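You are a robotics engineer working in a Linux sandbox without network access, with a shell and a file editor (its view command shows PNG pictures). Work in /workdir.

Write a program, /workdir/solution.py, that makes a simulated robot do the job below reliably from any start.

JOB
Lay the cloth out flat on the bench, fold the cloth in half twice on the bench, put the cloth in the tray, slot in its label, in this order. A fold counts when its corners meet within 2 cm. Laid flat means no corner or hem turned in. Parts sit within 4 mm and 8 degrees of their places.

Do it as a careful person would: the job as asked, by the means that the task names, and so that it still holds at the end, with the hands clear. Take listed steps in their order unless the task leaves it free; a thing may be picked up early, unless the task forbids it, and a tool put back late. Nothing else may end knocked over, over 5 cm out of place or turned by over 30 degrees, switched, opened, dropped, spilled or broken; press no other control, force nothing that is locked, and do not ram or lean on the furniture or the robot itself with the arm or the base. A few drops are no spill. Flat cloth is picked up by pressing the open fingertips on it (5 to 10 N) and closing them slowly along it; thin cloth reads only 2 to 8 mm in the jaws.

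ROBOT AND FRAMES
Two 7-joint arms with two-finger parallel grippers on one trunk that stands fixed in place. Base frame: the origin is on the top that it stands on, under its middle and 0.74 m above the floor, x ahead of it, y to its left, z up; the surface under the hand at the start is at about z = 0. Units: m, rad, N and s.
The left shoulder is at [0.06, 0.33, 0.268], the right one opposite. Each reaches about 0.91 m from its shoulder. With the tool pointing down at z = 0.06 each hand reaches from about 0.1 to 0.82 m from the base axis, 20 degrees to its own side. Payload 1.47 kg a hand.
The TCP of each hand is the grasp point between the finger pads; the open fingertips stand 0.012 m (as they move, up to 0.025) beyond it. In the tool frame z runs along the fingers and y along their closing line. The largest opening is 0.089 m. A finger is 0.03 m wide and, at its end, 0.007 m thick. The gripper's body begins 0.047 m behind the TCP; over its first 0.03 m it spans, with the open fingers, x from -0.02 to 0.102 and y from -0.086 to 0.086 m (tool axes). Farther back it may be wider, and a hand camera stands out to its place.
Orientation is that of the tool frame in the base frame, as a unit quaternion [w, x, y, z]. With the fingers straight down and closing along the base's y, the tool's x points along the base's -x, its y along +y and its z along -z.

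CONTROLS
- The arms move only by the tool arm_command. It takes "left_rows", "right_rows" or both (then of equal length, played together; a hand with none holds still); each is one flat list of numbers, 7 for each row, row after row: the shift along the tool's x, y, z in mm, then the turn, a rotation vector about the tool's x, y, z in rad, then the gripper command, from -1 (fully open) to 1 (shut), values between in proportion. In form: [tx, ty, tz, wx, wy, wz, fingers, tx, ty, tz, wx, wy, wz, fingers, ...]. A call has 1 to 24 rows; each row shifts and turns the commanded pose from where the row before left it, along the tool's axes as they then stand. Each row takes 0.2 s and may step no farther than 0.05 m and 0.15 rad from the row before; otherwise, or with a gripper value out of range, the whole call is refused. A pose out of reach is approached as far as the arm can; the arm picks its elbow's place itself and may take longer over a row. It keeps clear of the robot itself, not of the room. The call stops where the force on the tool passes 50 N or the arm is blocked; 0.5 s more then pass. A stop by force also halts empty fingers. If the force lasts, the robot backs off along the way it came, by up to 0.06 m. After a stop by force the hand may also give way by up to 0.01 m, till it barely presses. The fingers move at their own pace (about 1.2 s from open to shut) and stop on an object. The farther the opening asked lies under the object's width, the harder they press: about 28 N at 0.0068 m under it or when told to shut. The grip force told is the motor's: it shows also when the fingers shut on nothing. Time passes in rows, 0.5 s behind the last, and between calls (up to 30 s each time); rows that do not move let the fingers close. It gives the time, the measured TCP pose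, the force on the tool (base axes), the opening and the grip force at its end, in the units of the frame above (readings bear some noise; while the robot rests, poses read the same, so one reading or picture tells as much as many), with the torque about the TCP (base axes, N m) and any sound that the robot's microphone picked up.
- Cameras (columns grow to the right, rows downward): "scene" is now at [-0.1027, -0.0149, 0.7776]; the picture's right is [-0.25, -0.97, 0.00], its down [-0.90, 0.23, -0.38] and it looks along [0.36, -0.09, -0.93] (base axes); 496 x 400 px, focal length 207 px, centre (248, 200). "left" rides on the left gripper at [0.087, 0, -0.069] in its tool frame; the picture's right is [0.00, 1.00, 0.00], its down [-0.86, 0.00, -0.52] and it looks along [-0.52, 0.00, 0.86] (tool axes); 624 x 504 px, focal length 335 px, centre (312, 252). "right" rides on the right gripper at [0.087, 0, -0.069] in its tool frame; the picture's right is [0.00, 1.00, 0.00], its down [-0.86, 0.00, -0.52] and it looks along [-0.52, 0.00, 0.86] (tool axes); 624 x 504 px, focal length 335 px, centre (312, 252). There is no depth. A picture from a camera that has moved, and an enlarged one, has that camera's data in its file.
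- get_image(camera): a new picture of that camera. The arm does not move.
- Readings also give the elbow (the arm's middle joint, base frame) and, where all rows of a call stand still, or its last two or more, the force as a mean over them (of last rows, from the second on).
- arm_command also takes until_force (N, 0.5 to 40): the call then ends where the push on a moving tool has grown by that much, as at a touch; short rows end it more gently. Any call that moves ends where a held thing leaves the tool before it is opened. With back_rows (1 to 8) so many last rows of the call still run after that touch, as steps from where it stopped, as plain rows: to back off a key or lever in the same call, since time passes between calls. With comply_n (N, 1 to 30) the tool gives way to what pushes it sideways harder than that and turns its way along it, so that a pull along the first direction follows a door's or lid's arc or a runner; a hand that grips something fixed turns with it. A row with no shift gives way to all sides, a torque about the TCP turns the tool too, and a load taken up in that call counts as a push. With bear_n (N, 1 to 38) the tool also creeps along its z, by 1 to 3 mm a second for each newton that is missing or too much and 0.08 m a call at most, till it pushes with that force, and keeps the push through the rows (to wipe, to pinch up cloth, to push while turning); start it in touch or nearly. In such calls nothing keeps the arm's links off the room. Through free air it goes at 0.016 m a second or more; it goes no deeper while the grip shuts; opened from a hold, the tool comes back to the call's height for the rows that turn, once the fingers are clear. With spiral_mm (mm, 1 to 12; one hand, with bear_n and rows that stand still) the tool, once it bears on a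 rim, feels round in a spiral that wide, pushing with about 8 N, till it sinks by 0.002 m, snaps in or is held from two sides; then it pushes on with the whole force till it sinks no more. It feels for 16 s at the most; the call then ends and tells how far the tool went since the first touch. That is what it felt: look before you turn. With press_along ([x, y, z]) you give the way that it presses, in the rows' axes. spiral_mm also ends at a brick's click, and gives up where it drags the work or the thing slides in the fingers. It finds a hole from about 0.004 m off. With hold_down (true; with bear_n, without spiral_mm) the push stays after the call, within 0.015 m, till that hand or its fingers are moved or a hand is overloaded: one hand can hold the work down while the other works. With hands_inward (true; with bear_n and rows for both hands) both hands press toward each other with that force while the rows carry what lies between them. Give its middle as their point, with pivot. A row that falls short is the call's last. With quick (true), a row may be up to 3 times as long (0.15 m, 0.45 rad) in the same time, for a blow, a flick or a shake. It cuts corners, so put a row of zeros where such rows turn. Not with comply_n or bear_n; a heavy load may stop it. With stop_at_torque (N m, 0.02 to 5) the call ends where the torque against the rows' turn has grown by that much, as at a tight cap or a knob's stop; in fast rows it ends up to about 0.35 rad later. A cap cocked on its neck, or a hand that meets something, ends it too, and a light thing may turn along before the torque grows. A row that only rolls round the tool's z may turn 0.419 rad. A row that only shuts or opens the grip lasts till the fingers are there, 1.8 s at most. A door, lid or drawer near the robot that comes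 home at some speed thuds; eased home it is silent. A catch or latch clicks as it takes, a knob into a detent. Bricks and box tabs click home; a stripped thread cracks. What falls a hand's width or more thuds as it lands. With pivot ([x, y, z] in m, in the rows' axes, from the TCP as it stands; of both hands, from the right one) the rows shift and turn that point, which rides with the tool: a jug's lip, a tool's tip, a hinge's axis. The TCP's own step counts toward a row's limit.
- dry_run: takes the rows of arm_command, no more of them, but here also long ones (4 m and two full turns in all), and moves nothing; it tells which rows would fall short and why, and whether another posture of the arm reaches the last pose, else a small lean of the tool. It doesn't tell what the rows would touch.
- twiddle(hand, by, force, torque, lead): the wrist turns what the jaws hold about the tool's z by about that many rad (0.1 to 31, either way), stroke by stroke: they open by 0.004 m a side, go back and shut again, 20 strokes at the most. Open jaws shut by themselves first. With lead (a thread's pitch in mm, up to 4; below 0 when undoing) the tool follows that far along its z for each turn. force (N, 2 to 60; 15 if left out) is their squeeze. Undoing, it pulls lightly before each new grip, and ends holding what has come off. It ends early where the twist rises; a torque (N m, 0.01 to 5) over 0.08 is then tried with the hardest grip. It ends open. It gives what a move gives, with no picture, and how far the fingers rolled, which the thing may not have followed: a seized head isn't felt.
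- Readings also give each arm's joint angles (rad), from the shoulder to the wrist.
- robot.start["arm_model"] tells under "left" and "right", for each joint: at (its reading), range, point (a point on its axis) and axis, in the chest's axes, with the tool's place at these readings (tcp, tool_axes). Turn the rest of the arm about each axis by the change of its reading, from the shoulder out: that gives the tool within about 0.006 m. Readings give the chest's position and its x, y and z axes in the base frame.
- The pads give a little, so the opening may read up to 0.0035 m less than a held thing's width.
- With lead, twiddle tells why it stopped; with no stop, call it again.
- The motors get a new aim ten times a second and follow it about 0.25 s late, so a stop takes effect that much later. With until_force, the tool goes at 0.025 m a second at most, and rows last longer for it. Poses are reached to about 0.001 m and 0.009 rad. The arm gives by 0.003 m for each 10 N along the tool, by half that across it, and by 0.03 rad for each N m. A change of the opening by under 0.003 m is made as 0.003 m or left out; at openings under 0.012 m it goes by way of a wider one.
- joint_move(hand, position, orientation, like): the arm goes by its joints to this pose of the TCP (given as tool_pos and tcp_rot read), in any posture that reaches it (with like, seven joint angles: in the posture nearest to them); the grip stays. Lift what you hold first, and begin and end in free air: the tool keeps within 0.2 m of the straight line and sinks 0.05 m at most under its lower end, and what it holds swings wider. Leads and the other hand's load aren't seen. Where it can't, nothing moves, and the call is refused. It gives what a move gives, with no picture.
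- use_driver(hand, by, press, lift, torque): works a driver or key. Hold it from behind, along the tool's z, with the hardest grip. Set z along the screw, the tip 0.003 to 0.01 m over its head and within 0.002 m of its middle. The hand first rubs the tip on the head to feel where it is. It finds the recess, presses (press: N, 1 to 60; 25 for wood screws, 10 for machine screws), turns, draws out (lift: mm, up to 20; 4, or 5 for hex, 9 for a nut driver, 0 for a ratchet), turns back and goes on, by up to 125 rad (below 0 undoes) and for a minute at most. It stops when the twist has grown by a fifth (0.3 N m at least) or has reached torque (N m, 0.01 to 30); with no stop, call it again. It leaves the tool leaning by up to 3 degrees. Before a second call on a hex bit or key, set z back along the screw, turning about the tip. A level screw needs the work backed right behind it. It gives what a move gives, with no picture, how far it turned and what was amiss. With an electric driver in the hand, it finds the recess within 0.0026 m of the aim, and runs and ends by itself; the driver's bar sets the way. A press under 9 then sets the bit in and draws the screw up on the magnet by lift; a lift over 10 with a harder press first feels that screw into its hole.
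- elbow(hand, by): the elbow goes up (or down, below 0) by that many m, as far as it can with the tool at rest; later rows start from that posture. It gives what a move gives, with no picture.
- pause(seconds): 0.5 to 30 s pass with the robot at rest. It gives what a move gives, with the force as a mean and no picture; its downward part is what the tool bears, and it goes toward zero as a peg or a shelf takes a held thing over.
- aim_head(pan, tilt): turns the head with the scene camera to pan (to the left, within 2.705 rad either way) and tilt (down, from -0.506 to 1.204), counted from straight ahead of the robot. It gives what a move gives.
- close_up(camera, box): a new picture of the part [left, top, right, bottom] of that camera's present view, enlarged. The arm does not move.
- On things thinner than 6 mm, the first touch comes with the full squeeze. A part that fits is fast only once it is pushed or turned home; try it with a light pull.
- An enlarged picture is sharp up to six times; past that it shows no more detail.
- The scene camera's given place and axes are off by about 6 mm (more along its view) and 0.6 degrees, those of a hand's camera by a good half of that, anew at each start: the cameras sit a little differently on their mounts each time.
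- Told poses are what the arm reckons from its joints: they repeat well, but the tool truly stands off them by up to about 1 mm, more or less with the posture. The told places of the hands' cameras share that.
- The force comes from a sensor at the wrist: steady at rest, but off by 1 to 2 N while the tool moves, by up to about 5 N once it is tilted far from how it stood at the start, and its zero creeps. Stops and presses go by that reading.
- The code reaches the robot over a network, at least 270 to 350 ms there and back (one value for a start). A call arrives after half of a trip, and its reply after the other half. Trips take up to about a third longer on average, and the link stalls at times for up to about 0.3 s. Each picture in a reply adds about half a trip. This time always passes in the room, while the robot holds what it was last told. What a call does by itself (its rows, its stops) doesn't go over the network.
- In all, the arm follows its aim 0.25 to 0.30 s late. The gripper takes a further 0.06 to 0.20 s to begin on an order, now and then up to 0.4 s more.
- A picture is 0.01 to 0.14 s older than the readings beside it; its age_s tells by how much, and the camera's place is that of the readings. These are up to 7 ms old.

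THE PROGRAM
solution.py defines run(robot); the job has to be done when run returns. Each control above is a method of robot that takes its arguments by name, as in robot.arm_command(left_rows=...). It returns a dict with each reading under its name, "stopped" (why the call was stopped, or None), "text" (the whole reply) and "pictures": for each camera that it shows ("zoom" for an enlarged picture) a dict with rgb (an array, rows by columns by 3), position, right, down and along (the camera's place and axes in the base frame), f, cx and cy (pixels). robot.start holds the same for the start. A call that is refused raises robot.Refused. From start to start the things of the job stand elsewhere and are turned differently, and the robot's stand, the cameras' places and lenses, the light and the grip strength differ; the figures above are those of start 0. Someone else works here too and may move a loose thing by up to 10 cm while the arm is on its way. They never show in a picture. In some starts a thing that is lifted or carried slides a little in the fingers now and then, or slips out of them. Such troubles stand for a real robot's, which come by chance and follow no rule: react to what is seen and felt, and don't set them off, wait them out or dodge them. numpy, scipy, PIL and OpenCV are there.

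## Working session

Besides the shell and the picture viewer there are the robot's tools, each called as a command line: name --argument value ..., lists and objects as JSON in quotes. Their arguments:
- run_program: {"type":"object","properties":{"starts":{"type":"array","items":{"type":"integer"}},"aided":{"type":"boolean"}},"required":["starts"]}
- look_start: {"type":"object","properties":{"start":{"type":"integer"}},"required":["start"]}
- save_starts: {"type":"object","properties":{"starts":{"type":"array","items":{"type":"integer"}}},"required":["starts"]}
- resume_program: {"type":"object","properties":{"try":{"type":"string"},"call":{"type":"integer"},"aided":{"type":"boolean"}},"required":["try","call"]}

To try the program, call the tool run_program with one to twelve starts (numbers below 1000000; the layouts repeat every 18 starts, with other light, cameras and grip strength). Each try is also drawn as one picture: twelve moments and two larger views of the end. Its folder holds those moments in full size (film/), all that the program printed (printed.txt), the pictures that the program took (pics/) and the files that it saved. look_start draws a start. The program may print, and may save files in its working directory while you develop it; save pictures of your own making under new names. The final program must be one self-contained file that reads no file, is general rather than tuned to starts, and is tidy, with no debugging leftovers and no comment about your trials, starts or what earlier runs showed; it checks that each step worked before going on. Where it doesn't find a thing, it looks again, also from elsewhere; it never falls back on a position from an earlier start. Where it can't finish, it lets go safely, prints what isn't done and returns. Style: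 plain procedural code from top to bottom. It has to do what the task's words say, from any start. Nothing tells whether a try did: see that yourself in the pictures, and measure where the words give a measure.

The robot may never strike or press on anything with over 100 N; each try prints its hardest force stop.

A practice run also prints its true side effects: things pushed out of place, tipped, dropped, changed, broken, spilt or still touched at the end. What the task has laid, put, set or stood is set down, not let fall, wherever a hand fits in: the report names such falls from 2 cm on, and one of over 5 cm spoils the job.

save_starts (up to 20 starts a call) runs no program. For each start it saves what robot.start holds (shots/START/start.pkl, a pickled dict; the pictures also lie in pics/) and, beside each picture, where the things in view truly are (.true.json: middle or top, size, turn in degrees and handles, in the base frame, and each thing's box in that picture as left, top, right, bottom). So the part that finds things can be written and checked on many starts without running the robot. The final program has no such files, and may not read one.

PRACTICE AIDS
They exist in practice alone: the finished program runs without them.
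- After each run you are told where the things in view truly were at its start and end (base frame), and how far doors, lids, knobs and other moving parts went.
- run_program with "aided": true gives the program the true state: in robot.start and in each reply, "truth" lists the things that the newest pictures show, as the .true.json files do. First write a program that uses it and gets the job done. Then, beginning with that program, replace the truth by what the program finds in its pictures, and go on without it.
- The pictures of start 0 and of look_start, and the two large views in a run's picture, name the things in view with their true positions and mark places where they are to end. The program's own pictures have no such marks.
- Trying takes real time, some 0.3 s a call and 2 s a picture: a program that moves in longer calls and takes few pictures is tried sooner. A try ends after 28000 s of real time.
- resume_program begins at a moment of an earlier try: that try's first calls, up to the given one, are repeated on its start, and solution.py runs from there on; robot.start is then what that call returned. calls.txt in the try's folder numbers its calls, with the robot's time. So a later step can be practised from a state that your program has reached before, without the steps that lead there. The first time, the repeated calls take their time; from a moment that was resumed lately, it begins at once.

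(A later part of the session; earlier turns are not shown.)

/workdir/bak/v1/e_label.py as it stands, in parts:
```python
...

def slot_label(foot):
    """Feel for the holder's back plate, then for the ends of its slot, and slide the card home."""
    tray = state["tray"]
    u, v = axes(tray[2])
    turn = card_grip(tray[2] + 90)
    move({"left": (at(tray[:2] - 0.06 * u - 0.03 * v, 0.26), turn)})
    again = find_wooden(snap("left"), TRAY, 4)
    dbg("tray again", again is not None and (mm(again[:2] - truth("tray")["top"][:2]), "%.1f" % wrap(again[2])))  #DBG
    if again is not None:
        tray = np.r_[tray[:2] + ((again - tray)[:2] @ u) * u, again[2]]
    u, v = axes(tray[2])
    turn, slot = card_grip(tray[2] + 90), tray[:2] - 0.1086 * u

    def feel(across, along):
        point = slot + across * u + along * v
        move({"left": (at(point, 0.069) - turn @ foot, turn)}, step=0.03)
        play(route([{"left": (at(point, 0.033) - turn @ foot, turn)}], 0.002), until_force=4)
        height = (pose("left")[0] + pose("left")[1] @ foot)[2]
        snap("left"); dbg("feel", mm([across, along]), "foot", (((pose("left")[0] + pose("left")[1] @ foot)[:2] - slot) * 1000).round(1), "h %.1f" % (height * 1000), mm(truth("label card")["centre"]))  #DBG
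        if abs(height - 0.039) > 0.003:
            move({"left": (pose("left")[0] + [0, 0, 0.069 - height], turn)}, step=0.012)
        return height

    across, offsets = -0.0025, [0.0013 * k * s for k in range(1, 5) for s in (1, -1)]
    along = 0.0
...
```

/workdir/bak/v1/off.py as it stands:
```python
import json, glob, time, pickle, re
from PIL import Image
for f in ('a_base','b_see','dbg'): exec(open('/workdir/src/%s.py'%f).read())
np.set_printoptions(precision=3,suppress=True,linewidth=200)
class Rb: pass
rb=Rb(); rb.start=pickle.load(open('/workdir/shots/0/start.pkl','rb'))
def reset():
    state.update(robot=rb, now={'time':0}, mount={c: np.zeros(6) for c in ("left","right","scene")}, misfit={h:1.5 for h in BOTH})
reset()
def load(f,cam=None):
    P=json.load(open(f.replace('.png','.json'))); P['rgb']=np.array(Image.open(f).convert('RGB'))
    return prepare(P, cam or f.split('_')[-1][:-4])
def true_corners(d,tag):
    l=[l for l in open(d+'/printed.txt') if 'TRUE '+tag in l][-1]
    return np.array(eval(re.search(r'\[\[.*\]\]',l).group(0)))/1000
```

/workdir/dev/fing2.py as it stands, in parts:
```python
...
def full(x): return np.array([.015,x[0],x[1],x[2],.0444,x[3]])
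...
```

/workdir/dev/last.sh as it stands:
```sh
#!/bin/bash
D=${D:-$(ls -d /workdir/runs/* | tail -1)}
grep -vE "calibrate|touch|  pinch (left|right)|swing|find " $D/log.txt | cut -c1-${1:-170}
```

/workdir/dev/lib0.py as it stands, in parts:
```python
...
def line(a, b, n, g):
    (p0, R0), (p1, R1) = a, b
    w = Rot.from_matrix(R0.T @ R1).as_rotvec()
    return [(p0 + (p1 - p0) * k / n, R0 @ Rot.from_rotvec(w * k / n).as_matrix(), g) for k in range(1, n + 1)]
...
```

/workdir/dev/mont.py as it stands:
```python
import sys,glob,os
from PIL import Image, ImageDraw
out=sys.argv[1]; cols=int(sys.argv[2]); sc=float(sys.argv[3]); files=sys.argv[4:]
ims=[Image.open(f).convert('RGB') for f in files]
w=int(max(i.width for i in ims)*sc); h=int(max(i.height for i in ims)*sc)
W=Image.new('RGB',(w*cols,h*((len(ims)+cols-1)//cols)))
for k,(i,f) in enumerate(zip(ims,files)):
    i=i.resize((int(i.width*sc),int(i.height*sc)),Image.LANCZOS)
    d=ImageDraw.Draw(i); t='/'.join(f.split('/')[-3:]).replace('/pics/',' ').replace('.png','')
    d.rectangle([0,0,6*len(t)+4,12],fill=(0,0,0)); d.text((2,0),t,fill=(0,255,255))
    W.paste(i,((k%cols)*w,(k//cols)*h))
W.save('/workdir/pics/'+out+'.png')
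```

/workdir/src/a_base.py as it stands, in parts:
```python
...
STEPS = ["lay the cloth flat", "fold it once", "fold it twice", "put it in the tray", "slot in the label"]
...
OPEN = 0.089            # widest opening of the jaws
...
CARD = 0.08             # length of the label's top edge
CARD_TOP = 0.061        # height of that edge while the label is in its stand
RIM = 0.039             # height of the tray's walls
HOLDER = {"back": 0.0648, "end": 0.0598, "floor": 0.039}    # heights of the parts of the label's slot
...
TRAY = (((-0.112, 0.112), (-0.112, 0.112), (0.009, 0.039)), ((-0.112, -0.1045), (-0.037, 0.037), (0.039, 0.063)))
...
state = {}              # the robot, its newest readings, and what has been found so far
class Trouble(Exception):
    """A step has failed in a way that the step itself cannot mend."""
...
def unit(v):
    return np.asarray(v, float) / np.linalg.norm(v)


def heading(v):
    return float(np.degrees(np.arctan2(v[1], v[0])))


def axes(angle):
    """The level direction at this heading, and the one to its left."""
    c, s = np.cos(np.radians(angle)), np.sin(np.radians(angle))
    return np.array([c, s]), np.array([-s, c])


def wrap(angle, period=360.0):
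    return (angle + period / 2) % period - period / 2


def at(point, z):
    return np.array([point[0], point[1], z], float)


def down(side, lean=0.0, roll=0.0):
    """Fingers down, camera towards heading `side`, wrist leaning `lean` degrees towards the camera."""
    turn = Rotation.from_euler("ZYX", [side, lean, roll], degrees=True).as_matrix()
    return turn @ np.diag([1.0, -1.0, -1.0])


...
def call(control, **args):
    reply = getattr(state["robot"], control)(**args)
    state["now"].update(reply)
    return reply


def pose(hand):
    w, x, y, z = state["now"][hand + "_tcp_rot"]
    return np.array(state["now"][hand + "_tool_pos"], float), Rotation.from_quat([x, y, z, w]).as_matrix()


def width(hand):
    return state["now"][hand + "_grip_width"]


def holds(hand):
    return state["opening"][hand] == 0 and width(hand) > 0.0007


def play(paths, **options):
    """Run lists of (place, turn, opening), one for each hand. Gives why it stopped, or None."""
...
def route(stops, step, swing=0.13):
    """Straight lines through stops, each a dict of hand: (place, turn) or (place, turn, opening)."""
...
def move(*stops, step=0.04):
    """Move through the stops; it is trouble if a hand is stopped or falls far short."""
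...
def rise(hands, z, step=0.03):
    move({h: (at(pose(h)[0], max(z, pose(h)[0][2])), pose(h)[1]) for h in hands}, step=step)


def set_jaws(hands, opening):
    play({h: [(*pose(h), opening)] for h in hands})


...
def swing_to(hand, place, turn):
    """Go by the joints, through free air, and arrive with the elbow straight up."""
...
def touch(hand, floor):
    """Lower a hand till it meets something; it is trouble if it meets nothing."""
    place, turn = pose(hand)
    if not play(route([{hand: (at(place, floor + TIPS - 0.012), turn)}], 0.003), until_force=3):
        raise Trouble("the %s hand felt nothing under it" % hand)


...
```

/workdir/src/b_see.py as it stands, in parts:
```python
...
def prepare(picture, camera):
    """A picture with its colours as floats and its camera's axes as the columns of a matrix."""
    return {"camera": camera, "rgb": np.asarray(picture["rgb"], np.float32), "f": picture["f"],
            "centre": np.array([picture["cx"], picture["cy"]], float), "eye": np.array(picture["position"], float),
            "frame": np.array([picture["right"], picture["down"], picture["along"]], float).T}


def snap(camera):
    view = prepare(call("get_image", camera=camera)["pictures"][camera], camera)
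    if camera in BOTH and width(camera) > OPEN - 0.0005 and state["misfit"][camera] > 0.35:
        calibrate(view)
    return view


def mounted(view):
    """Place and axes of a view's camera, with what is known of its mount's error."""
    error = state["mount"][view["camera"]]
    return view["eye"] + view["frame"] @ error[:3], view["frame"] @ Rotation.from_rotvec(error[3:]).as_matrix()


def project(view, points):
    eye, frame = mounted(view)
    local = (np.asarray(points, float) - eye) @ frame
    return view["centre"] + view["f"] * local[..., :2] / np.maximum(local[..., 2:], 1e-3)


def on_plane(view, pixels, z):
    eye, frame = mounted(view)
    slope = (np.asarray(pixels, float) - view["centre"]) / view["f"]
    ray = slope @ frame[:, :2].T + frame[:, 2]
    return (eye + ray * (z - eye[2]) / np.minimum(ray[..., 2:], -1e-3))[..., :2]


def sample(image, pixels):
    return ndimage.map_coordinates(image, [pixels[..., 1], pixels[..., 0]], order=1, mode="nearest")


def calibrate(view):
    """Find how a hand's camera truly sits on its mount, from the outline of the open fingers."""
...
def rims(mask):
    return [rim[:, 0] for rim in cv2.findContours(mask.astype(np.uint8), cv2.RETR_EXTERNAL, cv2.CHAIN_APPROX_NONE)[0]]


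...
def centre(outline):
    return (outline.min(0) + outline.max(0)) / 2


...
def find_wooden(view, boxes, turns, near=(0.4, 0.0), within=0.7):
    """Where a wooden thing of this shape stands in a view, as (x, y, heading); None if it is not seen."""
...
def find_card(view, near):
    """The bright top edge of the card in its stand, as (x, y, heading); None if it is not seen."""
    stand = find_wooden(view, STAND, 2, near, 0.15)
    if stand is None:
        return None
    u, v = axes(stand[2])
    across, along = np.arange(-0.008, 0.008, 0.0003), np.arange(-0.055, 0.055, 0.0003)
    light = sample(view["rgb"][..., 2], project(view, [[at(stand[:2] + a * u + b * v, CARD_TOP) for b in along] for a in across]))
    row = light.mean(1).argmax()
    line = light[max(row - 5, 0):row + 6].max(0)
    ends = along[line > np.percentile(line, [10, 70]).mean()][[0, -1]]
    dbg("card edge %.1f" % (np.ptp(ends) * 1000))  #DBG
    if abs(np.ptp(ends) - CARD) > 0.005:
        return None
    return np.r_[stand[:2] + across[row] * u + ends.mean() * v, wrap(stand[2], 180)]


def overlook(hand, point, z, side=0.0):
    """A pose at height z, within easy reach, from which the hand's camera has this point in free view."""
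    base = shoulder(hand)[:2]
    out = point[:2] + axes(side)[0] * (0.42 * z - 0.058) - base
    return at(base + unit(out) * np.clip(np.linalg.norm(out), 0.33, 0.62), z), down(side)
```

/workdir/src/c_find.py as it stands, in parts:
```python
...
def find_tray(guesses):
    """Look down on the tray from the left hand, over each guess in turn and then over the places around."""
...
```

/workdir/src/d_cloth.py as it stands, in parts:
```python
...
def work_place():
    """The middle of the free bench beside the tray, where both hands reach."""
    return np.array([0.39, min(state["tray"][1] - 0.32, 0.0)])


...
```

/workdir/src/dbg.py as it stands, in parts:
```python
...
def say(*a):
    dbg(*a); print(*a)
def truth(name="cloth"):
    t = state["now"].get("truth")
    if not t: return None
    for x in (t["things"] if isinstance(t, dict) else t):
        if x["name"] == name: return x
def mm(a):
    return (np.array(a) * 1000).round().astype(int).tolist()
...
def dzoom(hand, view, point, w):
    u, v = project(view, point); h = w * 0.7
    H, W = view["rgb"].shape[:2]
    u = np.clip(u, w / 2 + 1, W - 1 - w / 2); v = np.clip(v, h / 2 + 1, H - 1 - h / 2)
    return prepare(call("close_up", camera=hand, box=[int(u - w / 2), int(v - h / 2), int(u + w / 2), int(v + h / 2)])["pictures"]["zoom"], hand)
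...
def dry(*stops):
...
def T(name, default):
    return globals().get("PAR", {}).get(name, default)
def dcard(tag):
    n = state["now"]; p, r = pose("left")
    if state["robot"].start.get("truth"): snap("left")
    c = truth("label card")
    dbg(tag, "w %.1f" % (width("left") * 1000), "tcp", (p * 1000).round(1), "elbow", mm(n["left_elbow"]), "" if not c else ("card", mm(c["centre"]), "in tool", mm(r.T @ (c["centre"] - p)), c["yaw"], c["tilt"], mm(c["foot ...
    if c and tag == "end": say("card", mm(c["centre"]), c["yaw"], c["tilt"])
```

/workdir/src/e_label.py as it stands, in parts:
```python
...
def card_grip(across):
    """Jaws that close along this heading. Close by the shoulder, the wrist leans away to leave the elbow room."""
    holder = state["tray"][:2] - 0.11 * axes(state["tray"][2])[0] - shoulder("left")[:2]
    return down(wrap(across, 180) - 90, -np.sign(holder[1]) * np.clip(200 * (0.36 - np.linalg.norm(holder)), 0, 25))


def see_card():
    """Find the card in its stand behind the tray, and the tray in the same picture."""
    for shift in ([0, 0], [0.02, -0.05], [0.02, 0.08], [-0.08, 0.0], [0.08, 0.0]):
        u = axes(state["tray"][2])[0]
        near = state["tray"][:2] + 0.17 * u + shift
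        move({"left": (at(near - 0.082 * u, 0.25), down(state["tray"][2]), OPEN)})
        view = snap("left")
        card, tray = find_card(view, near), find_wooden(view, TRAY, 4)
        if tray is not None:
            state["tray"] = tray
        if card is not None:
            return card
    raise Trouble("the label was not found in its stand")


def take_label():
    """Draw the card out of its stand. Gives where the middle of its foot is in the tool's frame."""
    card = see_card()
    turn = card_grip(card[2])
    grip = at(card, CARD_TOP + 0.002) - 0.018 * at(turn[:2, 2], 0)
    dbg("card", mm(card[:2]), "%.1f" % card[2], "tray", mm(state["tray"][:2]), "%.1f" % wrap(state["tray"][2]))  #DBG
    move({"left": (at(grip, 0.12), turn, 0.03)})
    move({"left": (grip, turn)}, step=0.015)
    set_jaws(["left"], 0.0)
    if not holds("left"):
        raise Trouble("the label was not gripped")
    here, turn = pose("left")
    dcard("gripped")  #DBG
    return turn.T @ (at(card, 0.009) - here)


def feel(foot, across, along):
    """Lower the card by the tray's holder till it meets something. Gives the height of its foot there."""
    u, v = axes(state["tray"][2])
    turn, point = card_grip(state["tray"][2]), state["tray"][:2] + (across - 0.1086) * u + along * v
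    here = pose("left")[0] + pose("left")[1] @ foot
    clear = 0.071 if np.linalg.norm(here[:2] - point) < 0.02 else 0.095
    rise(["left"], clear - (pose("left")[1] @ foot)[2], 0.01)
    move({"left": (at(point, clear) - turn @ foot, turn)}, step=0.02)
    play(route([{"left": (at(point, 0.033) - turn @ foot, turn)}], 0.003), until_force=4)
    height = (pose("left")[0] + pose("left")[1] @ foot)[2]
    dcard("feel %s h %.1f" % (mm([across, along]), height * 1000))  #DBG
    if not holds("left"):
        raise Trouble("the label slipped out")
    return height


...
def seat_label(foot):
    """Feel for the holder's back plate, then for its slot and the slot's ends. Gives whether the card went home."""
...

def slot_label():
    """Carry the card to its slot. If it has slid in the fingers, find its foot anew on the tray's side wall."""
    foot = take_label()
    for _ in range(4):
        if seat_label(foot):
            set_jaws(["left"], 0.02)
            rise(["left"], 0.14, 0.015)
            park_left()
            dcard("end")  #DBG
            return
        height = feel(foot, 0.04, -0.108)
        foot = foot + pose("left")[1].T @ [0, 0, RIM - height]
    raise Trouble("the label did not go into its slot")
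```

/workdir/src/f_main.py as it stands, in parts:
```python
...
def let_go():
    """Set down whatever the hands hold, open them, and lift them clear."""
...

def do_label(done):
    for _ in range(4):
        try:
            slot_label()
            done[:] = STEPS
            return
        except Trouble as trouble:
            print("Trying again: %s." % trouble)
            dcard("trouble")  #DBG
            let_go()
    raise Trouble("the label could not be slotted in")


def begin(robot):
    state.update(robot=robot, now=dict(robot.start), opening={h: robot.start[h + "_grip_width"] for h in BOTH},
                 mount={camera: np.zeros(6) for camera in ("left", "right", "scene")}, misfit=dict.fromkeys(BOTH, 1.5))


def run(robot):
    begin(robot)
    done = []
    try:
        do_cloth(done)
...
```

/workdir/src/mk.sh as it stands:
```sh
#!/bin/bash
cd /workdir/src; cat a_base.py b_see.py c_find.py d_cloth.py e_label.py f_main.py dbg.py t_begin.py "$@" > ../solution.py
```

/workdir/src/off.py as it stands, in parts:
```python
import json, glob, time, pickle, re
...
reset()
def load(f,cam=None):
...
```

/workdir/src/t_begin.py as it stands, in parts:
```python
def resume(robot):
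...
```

```bash
cd /workdir; ls runs/165_start43/pics/*.png | xargs -n1 basename | paste -sd' '; cat runs/165_start43/calls.txt | head -24 | paste -sd'|'; cat > /tmp/t4.py <<'E'
exec(open('/workdir/src/off.py').read())
def dbg(*a): pass
import glob
v0=load('/workdir/runs/165_start43/pics/002_left.png'); calibrate(v0)
fs=sorted(glob.glob('/workdir/runs/165_start43/pics/*_left.png'))
vs=[load(f) for f in fs]; vs=[v for v in vs if v['eye'][2]>0.3]
a=np.concatenate([v['rgb'] for v in vs[2:5]],1).astype(np.uint8)
Image.fromarray(a).save('/workdir/pics/m.png')
E
python3 /tmp/t4.py
```

```text
000_left.png 000_right.png 000_scene.png 002_left.png 005_left.png 010_left.png 012_left.png 019_left.png 021_left.png 023_left.png 026_left.png 028_left.png 033_left.png 040_left.png 042_left.png 044_left.png 047_left.png 049_left.png 051_left.png
1 4.4 s joint_move|2 4.6 s get_image|3 6.2 s arm_command|4 6.4 s get_image|5 10.5 s arm_command|6 12.1 s arm_command|7 14.0 s arm_command|8 14.2 s get_image|9 16.5 s arm_command|10 16.8 s get_image|11 18.6 s arm_command|12 19.6 s arm_command|13 20.9 s arm_command|14 24.3 s arm_command|15 24.6 s get_image|16 26.3 s arm_command|17 26.6 s get_image|18 28.7 s arm_command|19 29.0 s get_image|20 31.0 s arm_command|21 31.3 s get_image|22 33.5 s arm_command|23 33.8 s get_image|24 37.5 s arm_command
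```

View /workdir/pics/m.png

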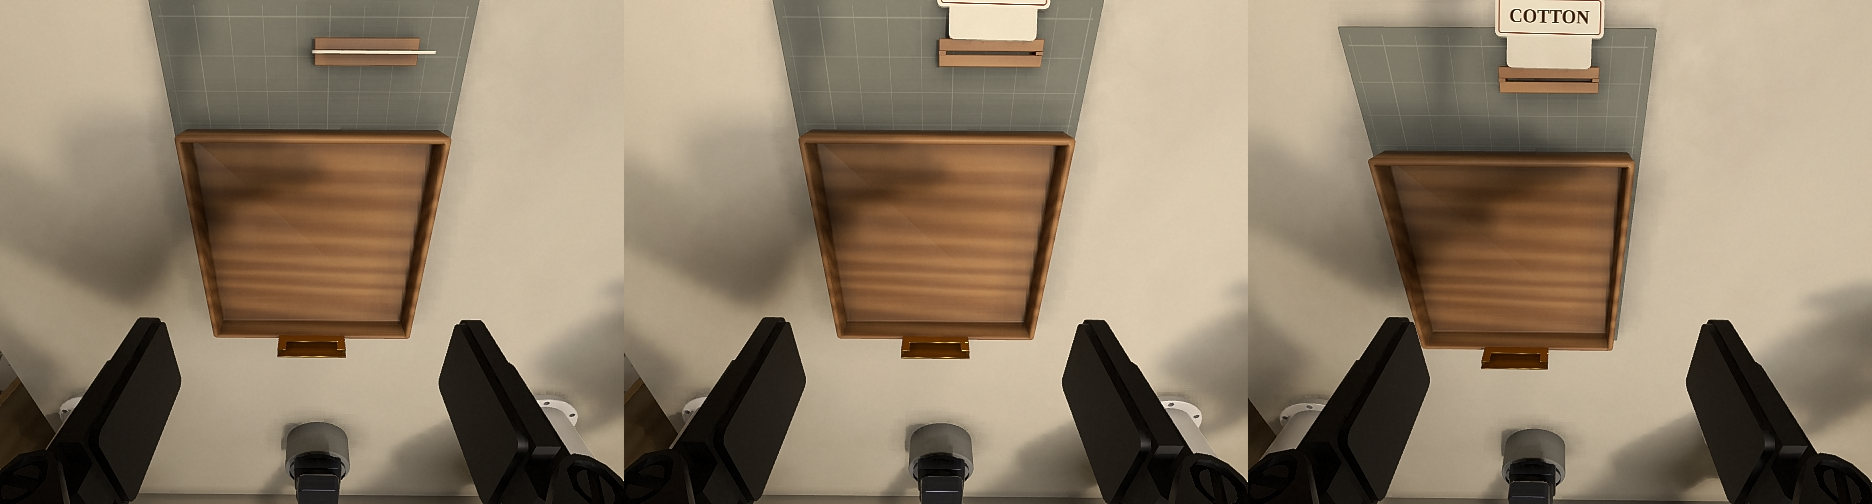

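```bash
cd /workdir/src; cat > t_pick.py <<'E'

def edge_pick(hand, head, foot_way, floor):
    turn = down(foot_way)
    swing_to(hand, at(head, 0.14), turn)
    move({hand: (at(head, floor + 0.03), turn, OPEN)}, step=0.02)
    touch(hand, floor - 0.014)
    dbg("touched", mm(pose(hand)[0]), state["now"][hand + "_wrist_force"])
    play({hand: [(*pose(hand), w) for w in (0.089, 0.086, 0.086, 0.083, 0.083, 0.080, 0.080, 0.077, 0.077, 0.077, 0.077)]}, bear_n=2)
    n = state["now"]; dbg("closed", mm(pose(hand)[0]), width(hand), n[hand + "_finger_force"], n[hand + "_wrist_force"])
    rise([hand], 0.09, 0.01); snap(hand); c = truth("label card")
    say("lifted", hand, "%.1f" % (width(hand) * 1000), n[hand + "_finger_force"], mm(c["centre"] - pose(hand)[0]), c["yaw"], c["tilt"])

def run(robot):
    resume(robot)
    move({"left": (*overlook("left", np.array([0.59, -0.03]), 0.2), OPEN)}); v = snap("left"); dzoom("left", v, [0.58, -0.03, 0.01], 200)
    c = truth("label card"); print(c)
    edge_pick("left", np.array([0.591, -0.03]), 179, 0.0)
    spot = work_place() + [0.0, 0.03]
    swing_to("right", *overlook("right", work_place() - [0.0, 0.25], 0.28))
    swing_to("left", at(spot, 0.1), down(-90))
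    move({"left": (at(spot, 0.045), down(-90))}); touch("left", -0.014); set_jaws(["left"], OPEN); rise(["left"], 0.2)
    swing_to("left", *overlook("left", state["tray"][:2] + [0.03, 0], 0.25))
    swing_to("right", *overlook("right", spot, 0.2)); v = snap("right"); c = truth("label card"); print(c); dzoom("right", v, c["centre"], 200)
    edge_pick("right", np.array(c["centre"][:2]) + [0, 0.012], -90, 0.0)
    meet = at(work_place() + [0.02, 0.1], 0.2)
    swing_to("right", meet, down(-90, 45))
    h = unit([0, 1, 1]); n = unit([0, -1, 1]); middle = meet - 0.015 * n
    turn = np.array([[1, 0, 0], np.cross(-h, [1, 0, 0]), -h], float).T
    swing_to("left", middle + 0.1 * h, turn)
    set_jaws(["left"], 0.02); snap("left"); snap("right"); snap("scene")
    print(dry({"left": (middle + 0.016 * h, turn)}))
    move({"left": (middle + 0.016 * h, turn)}, step=0.01); snap("left"); snap("right")
    set_jaws(["left"], 0.0); dcard("both"); print(state["now"]["left_wrist_force"], state["now"]["right_wrist_force"])
    set_jaws(["right"], OPEN); move({"right": (meet + 0.08 * n, down(-90, 45))}, step=0.015); dcard("taken")
E
./mk.sh t_pick.py
```

```text
(no output)
```

resume_program --try "165_start43" --call 13 --aided true

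```text
start 43: the program ran to its end; ended at 92 s after 40 calls; force stops 0; side effects: fabric label is still touched; picture: runs/166_start43/film.png
truly, at the start (base frame, m): cloth middle [0.292, -0.7, 0.006], its own corners [[0.433, -0.796, 0.003], [0.425, -0.588, 0.005], [0.137, -0.628, 0.001], [0.157, -0.765, 0.001]], 59% lying open; bench top [0.225, -0.22, 0.0], turned 90.0 degrees; tray top [0.38, 0.01, 0.014], turned 90.0 degrees; label card middle [0.55, -0.03, 0.035], turned 90.0 degrees; tray middle [0.38, 0.01, 0.037], turned 90.0 degrees; fabric project board middle [0.42, 0.01, 0.012], turned 90.0 degrees
truly, at the end (base frame, m): cloth middle [0.292, -0.7, 0.006], its own corners [[0.433, -0.796, 0.003], [0.425, -0.588, 0.005], [0.137, -0.628, 0.001], [0.157, -0.765, 0.001]], 59% lying open; bench top [0.225, -0.22, 0.0], turned 90.0 degrees; tray top [0.379, 0.01, 0.014], turned 90.0 degrees; label card middle [0.41, -0.208, 0.18], turned -180.0 degrees; tray middle [0.379, 0.01, 0.037], turned 90.0 degrees; fabric project board middle [0.419, 0.01, 0.012], turned 90.0 degrees
{'name': 'label card', 'centre': [0.58, -0.03, 0.013], 'size': [0.082, 0.053, 0.002], 'yaw': 89.0, 'tilt': 153, 'foot_top_z': [0.0, 0.025]}
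lifted left 82.0 15.4 [-12, 1, -11] 89.0 153
{'name': 'label card', 'centre': [0.392, -0.292, 0.001], 'size': [0.082, 0.053, 0.002], 'yaw': -179.0, 'tilt': 180, 'foot_top_z': [0.0, 0.002]}
lifted right 81.6 14.7 [0, -12, -15] 180.0 180
every row is in reach
[-1.4, 1.9, 2.5] [0.6, 0.2, -0.3]
```

```bash
cd /workdir; dev/last.sh 200; python3 dev/mont.py m 4 0.75 $(ls runs/166*/pics/*.png | tail -n +4)
```

```text
[37] closed [591, -31, 24] 0.082 16.3 [-0.4, 0.6, 3.2]
[39] lifted left 82.0 15.4 [-12, 1, -11] 89.0 153
[72] closed [393, -280, 16] 0.0816 15.7 [-0.8, -0.4, 2.9]
[74] lifted right 81.6 14.7 [0, -12, -15] 180.0 180
[87] both w 1.6 tcp [ 409.6 -188.   200.9] elbow [144, 233, 537] ('card', [410, -208, 180], 'in tool', [0, -1, 29], -180.0, 135, [161, 199])
[91] taken w 1.6 tcp [ 409.6 -188.   200.9] elbow [143, 233, 537] ('card', [410, -208, 180], 'in tool', [0, -1, 29], -180.0, 135, [161, 199])
```

View /workdir/pics/m.png

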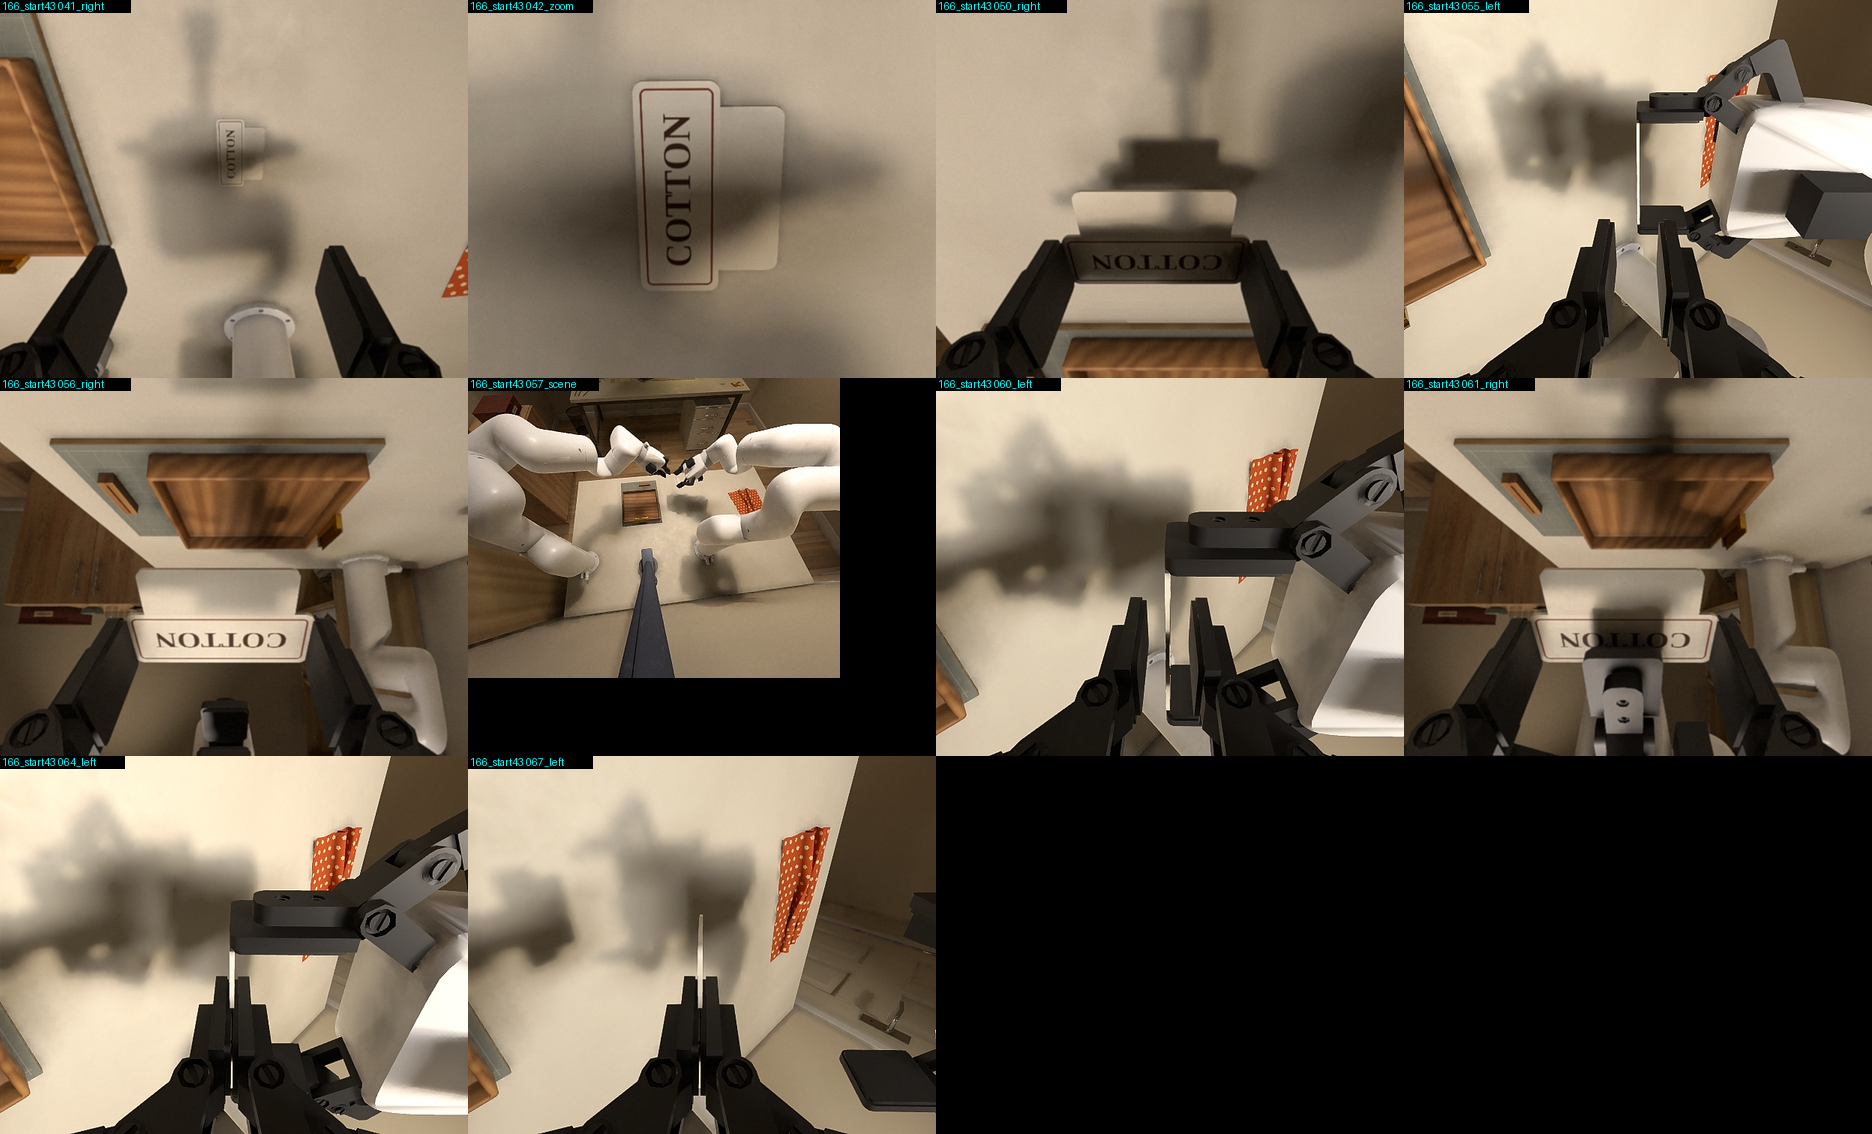

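```bash
cd /workdir; cat > /tmp/t4.py <<'E'
exec(open('/workdir/src/off.py').read())
def dbg(*a): print(*a)
calibrate(load('/workdir/runs/166_start43/pics/041_right.png'))
v=load('/workdir/runs/166_start43/pics/042_zoom.png','right')
a,b=axes(1.0); xs=np.arange(-0.05,0.05,0.0001); ys=np.arange(0.035,-0.035,-0.0001)
P=np.concatenate([np.array([0.392,-0.292])+xs[None,:,None]*a+ys[:,None,None]*b, np.full((len(ys),len(xs),1),0.0016)],2)
px=project(v,P); im=np.dstack([sample(v['rgb'][...,k],px) for k in range(3)])
im=np.clip(im*1.4,0,255).astype(np.uint8)
for k in range(0,1000,100): cv2.line(im,(k,0),(k,12),(0,0,255),1); cv2.putText(im,str(k//10-50),(k+2,24),0,0.4,(0,0,255))
for k in range(50,700,100): cv2.line(im,(0,k),(12,k),(0,0,255),1); cv2.putText(im,str(35-k//10),(14,k+4),0,0.4,(0,0,255))
Image.fromarray(im).save('/workdir/pics/m.png')
E
python3 /tmp/t4.py
```

```text
calibrate right [ 6.4 -2.4  0.3  4.1 -1.2 -1.2] 0.72
```

View /workdir/pics/m.png

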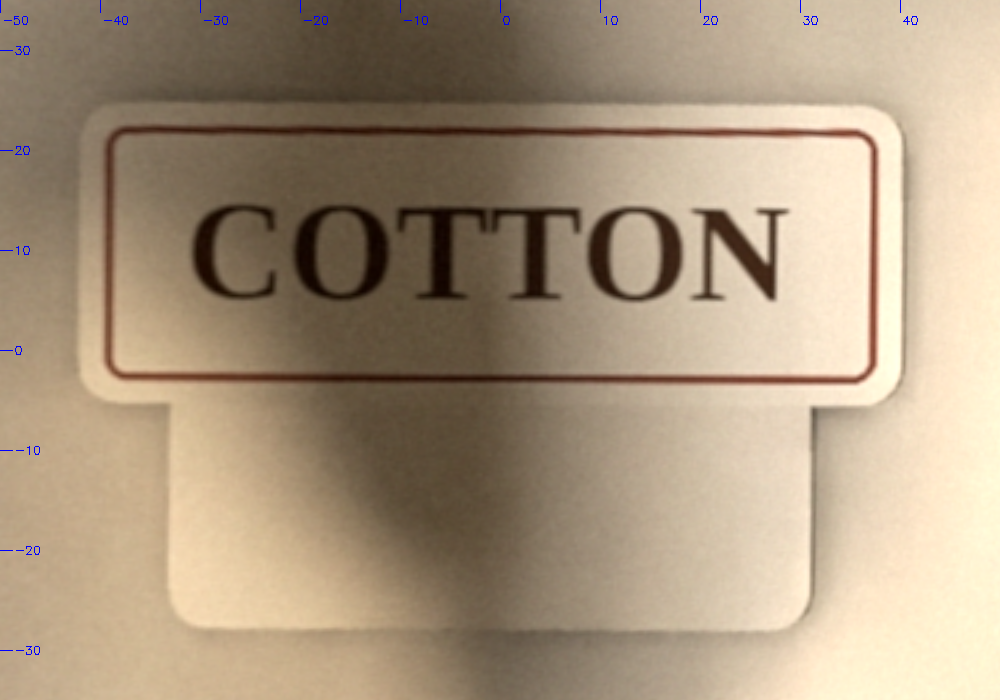

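```bash
cd /workdir/src; python3 - <<'E'
def sub(f,a,b):
    s=open(f).read(); assert s.count(a)==1,(f,a,s.count(a)); open(f,'w').write(s.replace(a,b))
sub('a_base.py','''    return state["opening"][hand] == 0 and width(hand) > 0.0007''','''    return state["now"][hand + "_finger_force"] > 2 and width(hand) > 0.0007''')
sub('b_see.py','''    ends = along[line > np.percentile(line, [10, 70]).mean()][[0, -1]]
    dbg("card edge %.1f" % (np.ptp(ends) * 1000))  #DBG
    if abs(np.ptp(ends) - CARD) > 0.005:''','''    dim, bright = np.percentile(line, [10, 70])
    ends = along[line >= (dim + bright) / 2][[0, -1]]
    dbg("card edge %.1f %.2f" % (np.ptp(ends) * 1000, bright / dim))  #DBG
    if abs(np.ptp(ends) - CARD) > 0.005 or bright < 1.3 * dim:''')
sub('b_see.py','''def overlook(hand''','''def ink(view):
    """How much darker each pixel is than pale paper close about it."""
    size = 2 * int(0.002 * view["f"] / view["eye"][2]) + 3
    colour = cv2.GaussianBlur(view["rgb"], (0, 0), size / 12)
    paper = cv2.morphologyEx(colour, cv2.MORPH_CLOSE, np.ones((size, size), np.uint8)) + 4
    return (1 - (colour[..., 1] + 4) / paper[..., 1]) * (paper[..., 1] > 0.7 * paper[..., 0]) * (paper[..., 1] > 35)


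def print_sized(view, rim):
    """Whether a rim has about the size of what is printed on the label."""
    short, long = np.sort(cv2.minAreaRect((on_plane(view, rim, 0.02) * 1000).astype(np.float32))[1])
    return 45 < long < 110 and 4 < short < 45


def off_border(view, rim, spot):
    """Distance in mm of a rim from the inside of the label's printed border, at (x, y, z, heading, pitch, roll)."""
    eye, frame = mounted(view)
    turn = Rotation.from_euler("ZXY", spot[3:], degrees=True).as_matrix()
    rays, source = np.c_[(rim - view["centre"]) / view["f"], np.ones(len(rim))] @ frame.T @ turn, (eye - spot[:3]) @ turn
    beyond = np.abs(source - rays * source[2] / rays[:, 2:])[:, :2] - BORDER + 0.002
    return 1000 * (np.linalg.norm(np.maximum(beyond, 0), axis=1) + np.minimum(beyond.max(1), 0) - 0.002)


def foot_shows(view, head, turn):
    """How well the edges in a picture fit a foot below the label's head."""
    def contrast(inner, outer):
        pixels = project(view, head + np.array([np.linspace(*inner, 15), np.linspace(*outer, 15)]) / 1000 @ turn.T[:2])
        return np.mean([np.median(np.abs(np.diff(np.log(sample(view["rgb"][..., k], pixels) + 4), axis=0))) for k in range(3)])

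    return np.median([contrast(((-28, -36), (28, -36)), ((-28, -39), (28, -39)))] + [
        contrast(((30.5 * s, -19), (30.5 * s, -34)), ((33.5 * s, -19), (33.5 * s, -34))) for s in (1, -1)]) - contrast(
        ((-28, -14.2), (28, -14.2)), ((-28, -17), (28, -17)))


def read_label(view):
    """The middle of the label's head and its axes (along, up, out), from an enlarged picture; or None."""
    best = 0.3, None
    for level in (0.15, 0.25):
        found, nesting = cv2.findContours((ink(view) > level).astype(np.uint8), cv2.RETR_CCOMP, cv2.CHAIN_APPROX_NONE)
        for rim in [r[::3, 0] for k, r in enumerate(found) if nesting[0, k, 3] >= 0 and print_sized(view, r[:, 0])]:
            middle, extent, angle = cv2.minAreaRect((on_plane(view, rim, 0.02) * 1000).astype(np.float32))
            for pitch in (-60, -20, 20, 60):
                guess = [*np.divide(middle, 1000), 0.02, angle + 90 * (extent[0] < extent[1]), pitch, 0.0]
                fit = least_squares(lambda spot: off_border(view, rim, spot), guess, loss="cauchy", f_scale=0.3,
                                    x_scale=[0.001] * 3 + [1.0] * 3)
                if np.abs(fit.fun).mean() < best[0] and -0.01 < fit.x[2] < 0.1:
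                    best = np.abs(fit.fun).mean(), fit.x
    if best[1] is None:
        return None
    head, turn = best[1][:3], Rotation.from_euler("ZXY", best[1][3:], degrees=True).as_matrix()
    dbg("label %.2f" % best[0], mm(head), best[1][3:].round(), np.round([foot_shows(view, head, turn * [s, s, 1]) for s in (1, -1)], 2))  #DBG
    return head, max((turn, turn * [-1, -1, 1]), key=lambda way: foot_shows(view, head, way))


def find_label(hand):
    """Look closely at whatever looks like print in a hand's view. Gives the label's head and axes, or None."""
    view = snap(hand)
    marks = ink(view)
    spots = [rim for rim in rims(cv2.dilate((marks > 0.3).astype(np.uint8), np.ones((3, 3)))) if print_sized(view, rim)]
    spots.sort(key=lambda rim: -marks[cv2.fillPoly(np.zeros(marks.shape, np.uint8), [rim], 1) > 0].sum())
    dbg("spots", [centre(rim).round() for rim in spots])  #DBG
    for rim in spots[:4]:
        box = np.array([220, 180])
        start = np.clip(centre(rim) - box / 2, 0, marks.shape[::-1] - box - 1).astype(int)
        zoom = call("close_up", camera=hand, box=[*start.tolist(), *(start + box).tolist()])["pictures"]["zoom"]
        label = read_label(prepare(zoom, hand))
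        if label is not None:
            return label
    return None


def overlook(hand''')
sub('a_base.py','''RIM = 0.039 ''','''BORDER = (0.0377, 0.0118)   # half the length and height inside the border that is printed on the label's head
FOOT = 0.0375           # from the middle of the label's head to the end of its foot
RIM = 0.039 ''')
s=open('e_label.py').read()
a=s.index('def see_card'); b=s.index('def feel')
s=s[:a]+'''def see_card():
    """The card in its stand behind the tray; None if the stand is empty. The tray is found anew as well."""
    for shift in ([0, 0], [0.01, -0.03]):
        u = axes(state["tray"][2])[0]
        near = state["tray"][:2] + 0.17 * u + shift
        swing_to("left", at(near - 0.082 * u, 0.25), down(state["tray"][2]))
        set_jaws(["left"], OPEN)
        view = snap("left")
        card, tray = find_card(view, near), find_wooden(view, TRAY, 4)
        if tray is not None:
            state["tray"] = tray
        if card is not None:
            return card
    return None


def draw_label(card):
    """Grip the card in its stand. Gives where the middle of its foot is in the tool's frame."""
    turn = card_grip(card[2])
    grip = at(card, CARD_TOP + 0.002) - 0.018 * at(turn[:2, 2], 0)
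    dbg("card", mm(card[:2]), "%.1f" % card[2], "tray", mm(state["tray"][:2]), "%.1f" % wrap(state["tray"][2]))  #DBG
    move({"left": (at(grip, 0.12), turn, 0.03)})
    move({"left": (grip, turn)}, step=0.015)
    set_jaws(["left"], 0.0)
    if not holds("left"):
        raise Trouble("the label was not gripped")
    dcard("gripped")  #DBG
    return pose("left")[1].T @ (at(card, 0.009) - pose("left")[0])


def see_label(hand, places):
    """Look for the label over each place in turn. Gives its head and axes."""
    for place in places:
        swing_to(hand, *overlook(hand, place, 0.22))
        set_jaws([hand], OPEN)
        label = find_label(hand)
        if label is not None:
            dlabel(label)  #DBG
            return label
    raise Trouble("the label was not found")


def grip_edges(hand, head, along):
    """Lift a lying card by the two short edges of its head; `along` is the way of the tool's y."""
    up = unit([0, 0, 1] - along[2] * along)
    turn = np.array([np.cross(up, along), along, -up]).T
    swing_to(hand, head + 0.14 * up, turn)
    move({hand: (head + 0.04 * up, turn, OPEN)}, step=0.02)
    felt = play(route([{hand: (head - 0.004 * up, turn)}], 0.003), until_force=3)
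    dbg("edges", felt, mm(pose(hand)[0] - head))  #DBG
    closing = [(*pose(hand), opening) for opening in np.repeat([0.086, 0.083, 0.08, 0.077, 0.077], 2)]
    play({hand: closing}, **({"bear_n": 2} if felt else {}))
    if not holds(hand):
        raise Trouble("the label was not gripped")
    rise([hand], 0.14, 0.01)


def pass_label():
    """The left hand takes the card from the right one by its faces. Gives where its foot is in the left tool's frame."""
    meeting, right = at(work_place() + [0.02, 0.1], 0.2), down(-90, 45)
    left = np.array([-right[:, 1], -right[:, 2], right[:, 0]]).T
    grip = meeting + 0.015 * right[:, 2] - 0.016 * left[:, 2]
    swing_to("right", meeting, right)
    swing_to("left", grip - 0.085 * left[:, 2], left)
    set_jaws(["left"], 0.02)
    move({"left": (grip, left)}, step=0.01)
    set_jaws(["left"], 0.0)
    if not holds("left"):
        raise Trouble("the label was not handed over")
    set_jaws(["right"], OPEN)
    move({"right": (meeting - 0.08 * right[:, 2], right)}, step=0.015)
    dcard("passed")  #DBG
    swing_to("right", *overlook("right", work_place() - [0.0, 0.22], 0.28))
    swing_to("left", at(state["tray"][:2] - [0.0, 0.02], 0.2), card_grip(state["tray"][2]))
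    return np.array([0.0, 0.0, 0.016 + FOOT])


def regain_label(head, turn):
    """Lay a fallen card on the free bench, and take it from there by way of the right hand."""
    place, along = work_place() + [0.0, 0.03], turn[:, 0] * np.sign(turn[:2, 0] @ [1, 1])
    swing_to("right", *overlook("right", work_place() - [0.0, 0.22], 0.28))
    grip_edges("left", head, -along)
    swing_to("left", at(place, 0.14), down(-90))
    move({"left": (at(place, 0.08), down(-90))}, step=0.02)
    touch("left", -0.014)
    set_jaws(["left"], OPEN)
    rise(["left"], 0.14)
    swing_to("left", *overlook("left", state["tray"][:2] + [0.03, 0], 0.25))
    head, turn = see_label("right", [place, place - [0.0, 0.1], place + [0.08, 0.0]])
    grip_edges("right", at(head, 0.002), -at(unit(turn[:2, 0]), 0))
    return pass_label()


'''+s[b:]
a=s.index('def slot_label')
s=s[:a]+'''def slot_label(foot):
    """Carry the card to its slot. If it has slid in the fingers, find its foot anew on the tray's side wall."""
    for _ in range(4):
        if seat_label(foot):
            set_jaws(["left"], 0.02)
            rise(["left"], 0.14, 0.015)
            return
        foot = foot + pose("left")[1].T @ [0, 0, RIM - feel(foot, 0.04, -0.108)]
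    raise Trouble("the label did not go into its slot")


def is_seated(head, turn):
    """Whether a label that is seen with this head and these axes stands in the tray's holder."""
    seat = at(state["tray"][:2] - 0.1086 * axes(state["tray"][2])[0], HOLDER["floor"] + FOOT)
    dbg("seated?", mm(head - seat), turn[2].round(2))  #DBG
    return np.linalg.norm(head - seat) < 0.008 and abs(turn[2, 2]) < 0.3
'''
open('e_label.py','w').write(s)
s=open('f_main.py').read()
a=s.index('def do_label'); b=s.index('def begin')
s=s[:a]+'''def do_label(done):
    for _ in range(8):
        try:
            card = see_card()
            if card is not None:
                slot_label(draw_label(card))
                continue
            tray = state["tray"][:2]
            label = see_label("left", [tray + shift for shift in ([-0.02, 0], [0.19, -0.03], [0, -0.27], [0.17, 0.08], [0.15, -0.2])])
            if is_seated(*label):
                dcard("end")  #DBG
                done[:] = STEPS
                return
            slot_label(regain_label(*label))
        except Trouble as trouble:
            print("Trying again: %s." % trouble)
            dcard("trouble")  #DBG
            let_go()
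    raise Trouble("the label could not be slotted in")


'''+s[b:]
open('f_main.py','w').write(s)
open('dbg.py','a').write('''def dlabel(label):
    c = truth("label card")
    if c: dbg("label err", mm(label[0] - 0.011 * label[1][:, 1] - c["centre"]), "yaw %.0f/%.0f" % (heading(label[1][:, 0]), c["yaw"]), "tilt %.0f/%.0f" % (np.degrees(np.arccos(label[1][2, 2])), c["tilt"]))
''')
E
cat > t_drop.py <<'E'

def run(robot):
    begin(robot)
    tray = find_wooden(prepare(robot.start["pictures"]["scene"], "scene"), TRAY, 4)
    find_tray([tray[:2]])
    rng = np.random.default_rng(int(abs(robot.start["left_tool_pos"][0]) * 1e4) + int(robot.start["pictures"]["left"]["rgb"].sum()) % 1000)
    try:
        foot = draw_label(see_card())
        rise(["left"], rng.uniform(0.095, 0.15), 0.01)
        if rng.random() < 0.4:
            rise(["left"], 0.15, 0.01); p, r = pose("left"); move({"left": (p + rng.uniform(0.1, 1) * np.array([-0.28, 0.04, 0]), r)}, step=0.02)
        p, r = pose("left"); play({"left": [(p + [0, 0, 0.01 * k], r, 0.012) for k in (1, 2, 3, 4)]})
    except Trouble as t: print(t)
    let_go(); snap("left"); print("fell", truth("label card"))
    try: do_label([])
    except Trouble as t: print(t)
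E
./mk.sh t_drop.py; cat > /tmp/t5.py <<'E'
exec(open('/workdir/src/off.py').read())
def dbg(*a): print(*a)
calibrate(load('/workdir/runs/166_start43/pics/041_right.png'))
t=time.time(); print(read_label(load('/workdir/runs/166_start43/pics/042_zoom.png','right')),time.time()-t)
f=sorted(glob.glob('/workdir/runs/166_start43/pics/*_zoom.png'))[0]; calibrate(load('/workdir/runs/165_start43/pics/002_left.png')); print(read_label(load(f,'left')))
ims=[]
for f in ['/workdir/runs/166_start43/pics/041_right.png','/workdir/runs/164_start43/pics/150_left.png',sorted(glob.glob('/workdir/runs/164_start46/pics/*_left.png'))[-1]]:
    v=load(f); m=ink(v); im=v['rgb'].astype(np.uint8).copy()
    spots = [rim for rim in rims(cv2.dilate((m > 0.3).astype(np.uint8), np.ones((3, 3)))) if print_sized(v, rim)]
    cv2.polylines(im,spots,True,(0,255,0)); ims.append(np.r_[im,np.dstack([np.clip(m*500,0,255).astype(np.uint8)]*3)])
Image.fromarray(np.concatenate(ims,1)).save('/workdir/pics/m.png')
E
python3 /tmp/t5.py
```

```text
calibrate right [ 6.4 -2.4  0.3  4.1 -1.2 -1.2] 0.72
label 0.06 [393, -283, 6] [ 1. -1. -1.] [ 0.11 -0.21]
(array([ 0.393, -0.283,  0.006]), array([[ 1.   , -0.011, -0.024],
       [ 0.012,  1.   ,  0.012],
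       [ 0.023, -0.013,  1.   ]])) 0.15801692008972168
calibrate left [ 0.8  0.5  3.8 -0.1 -1.5 -7.3] 0.39
label 0.06 [589, -32, 9] [89. 24. -1.] [-0.13  0.82]
(array([ 0.589, -0.032,  0.009]), array([[-0.018,  0.911,  0.413],
       [-1.   , -0.01 , -0.023],
       [-0.016, -0.413,  0.911]]))
```

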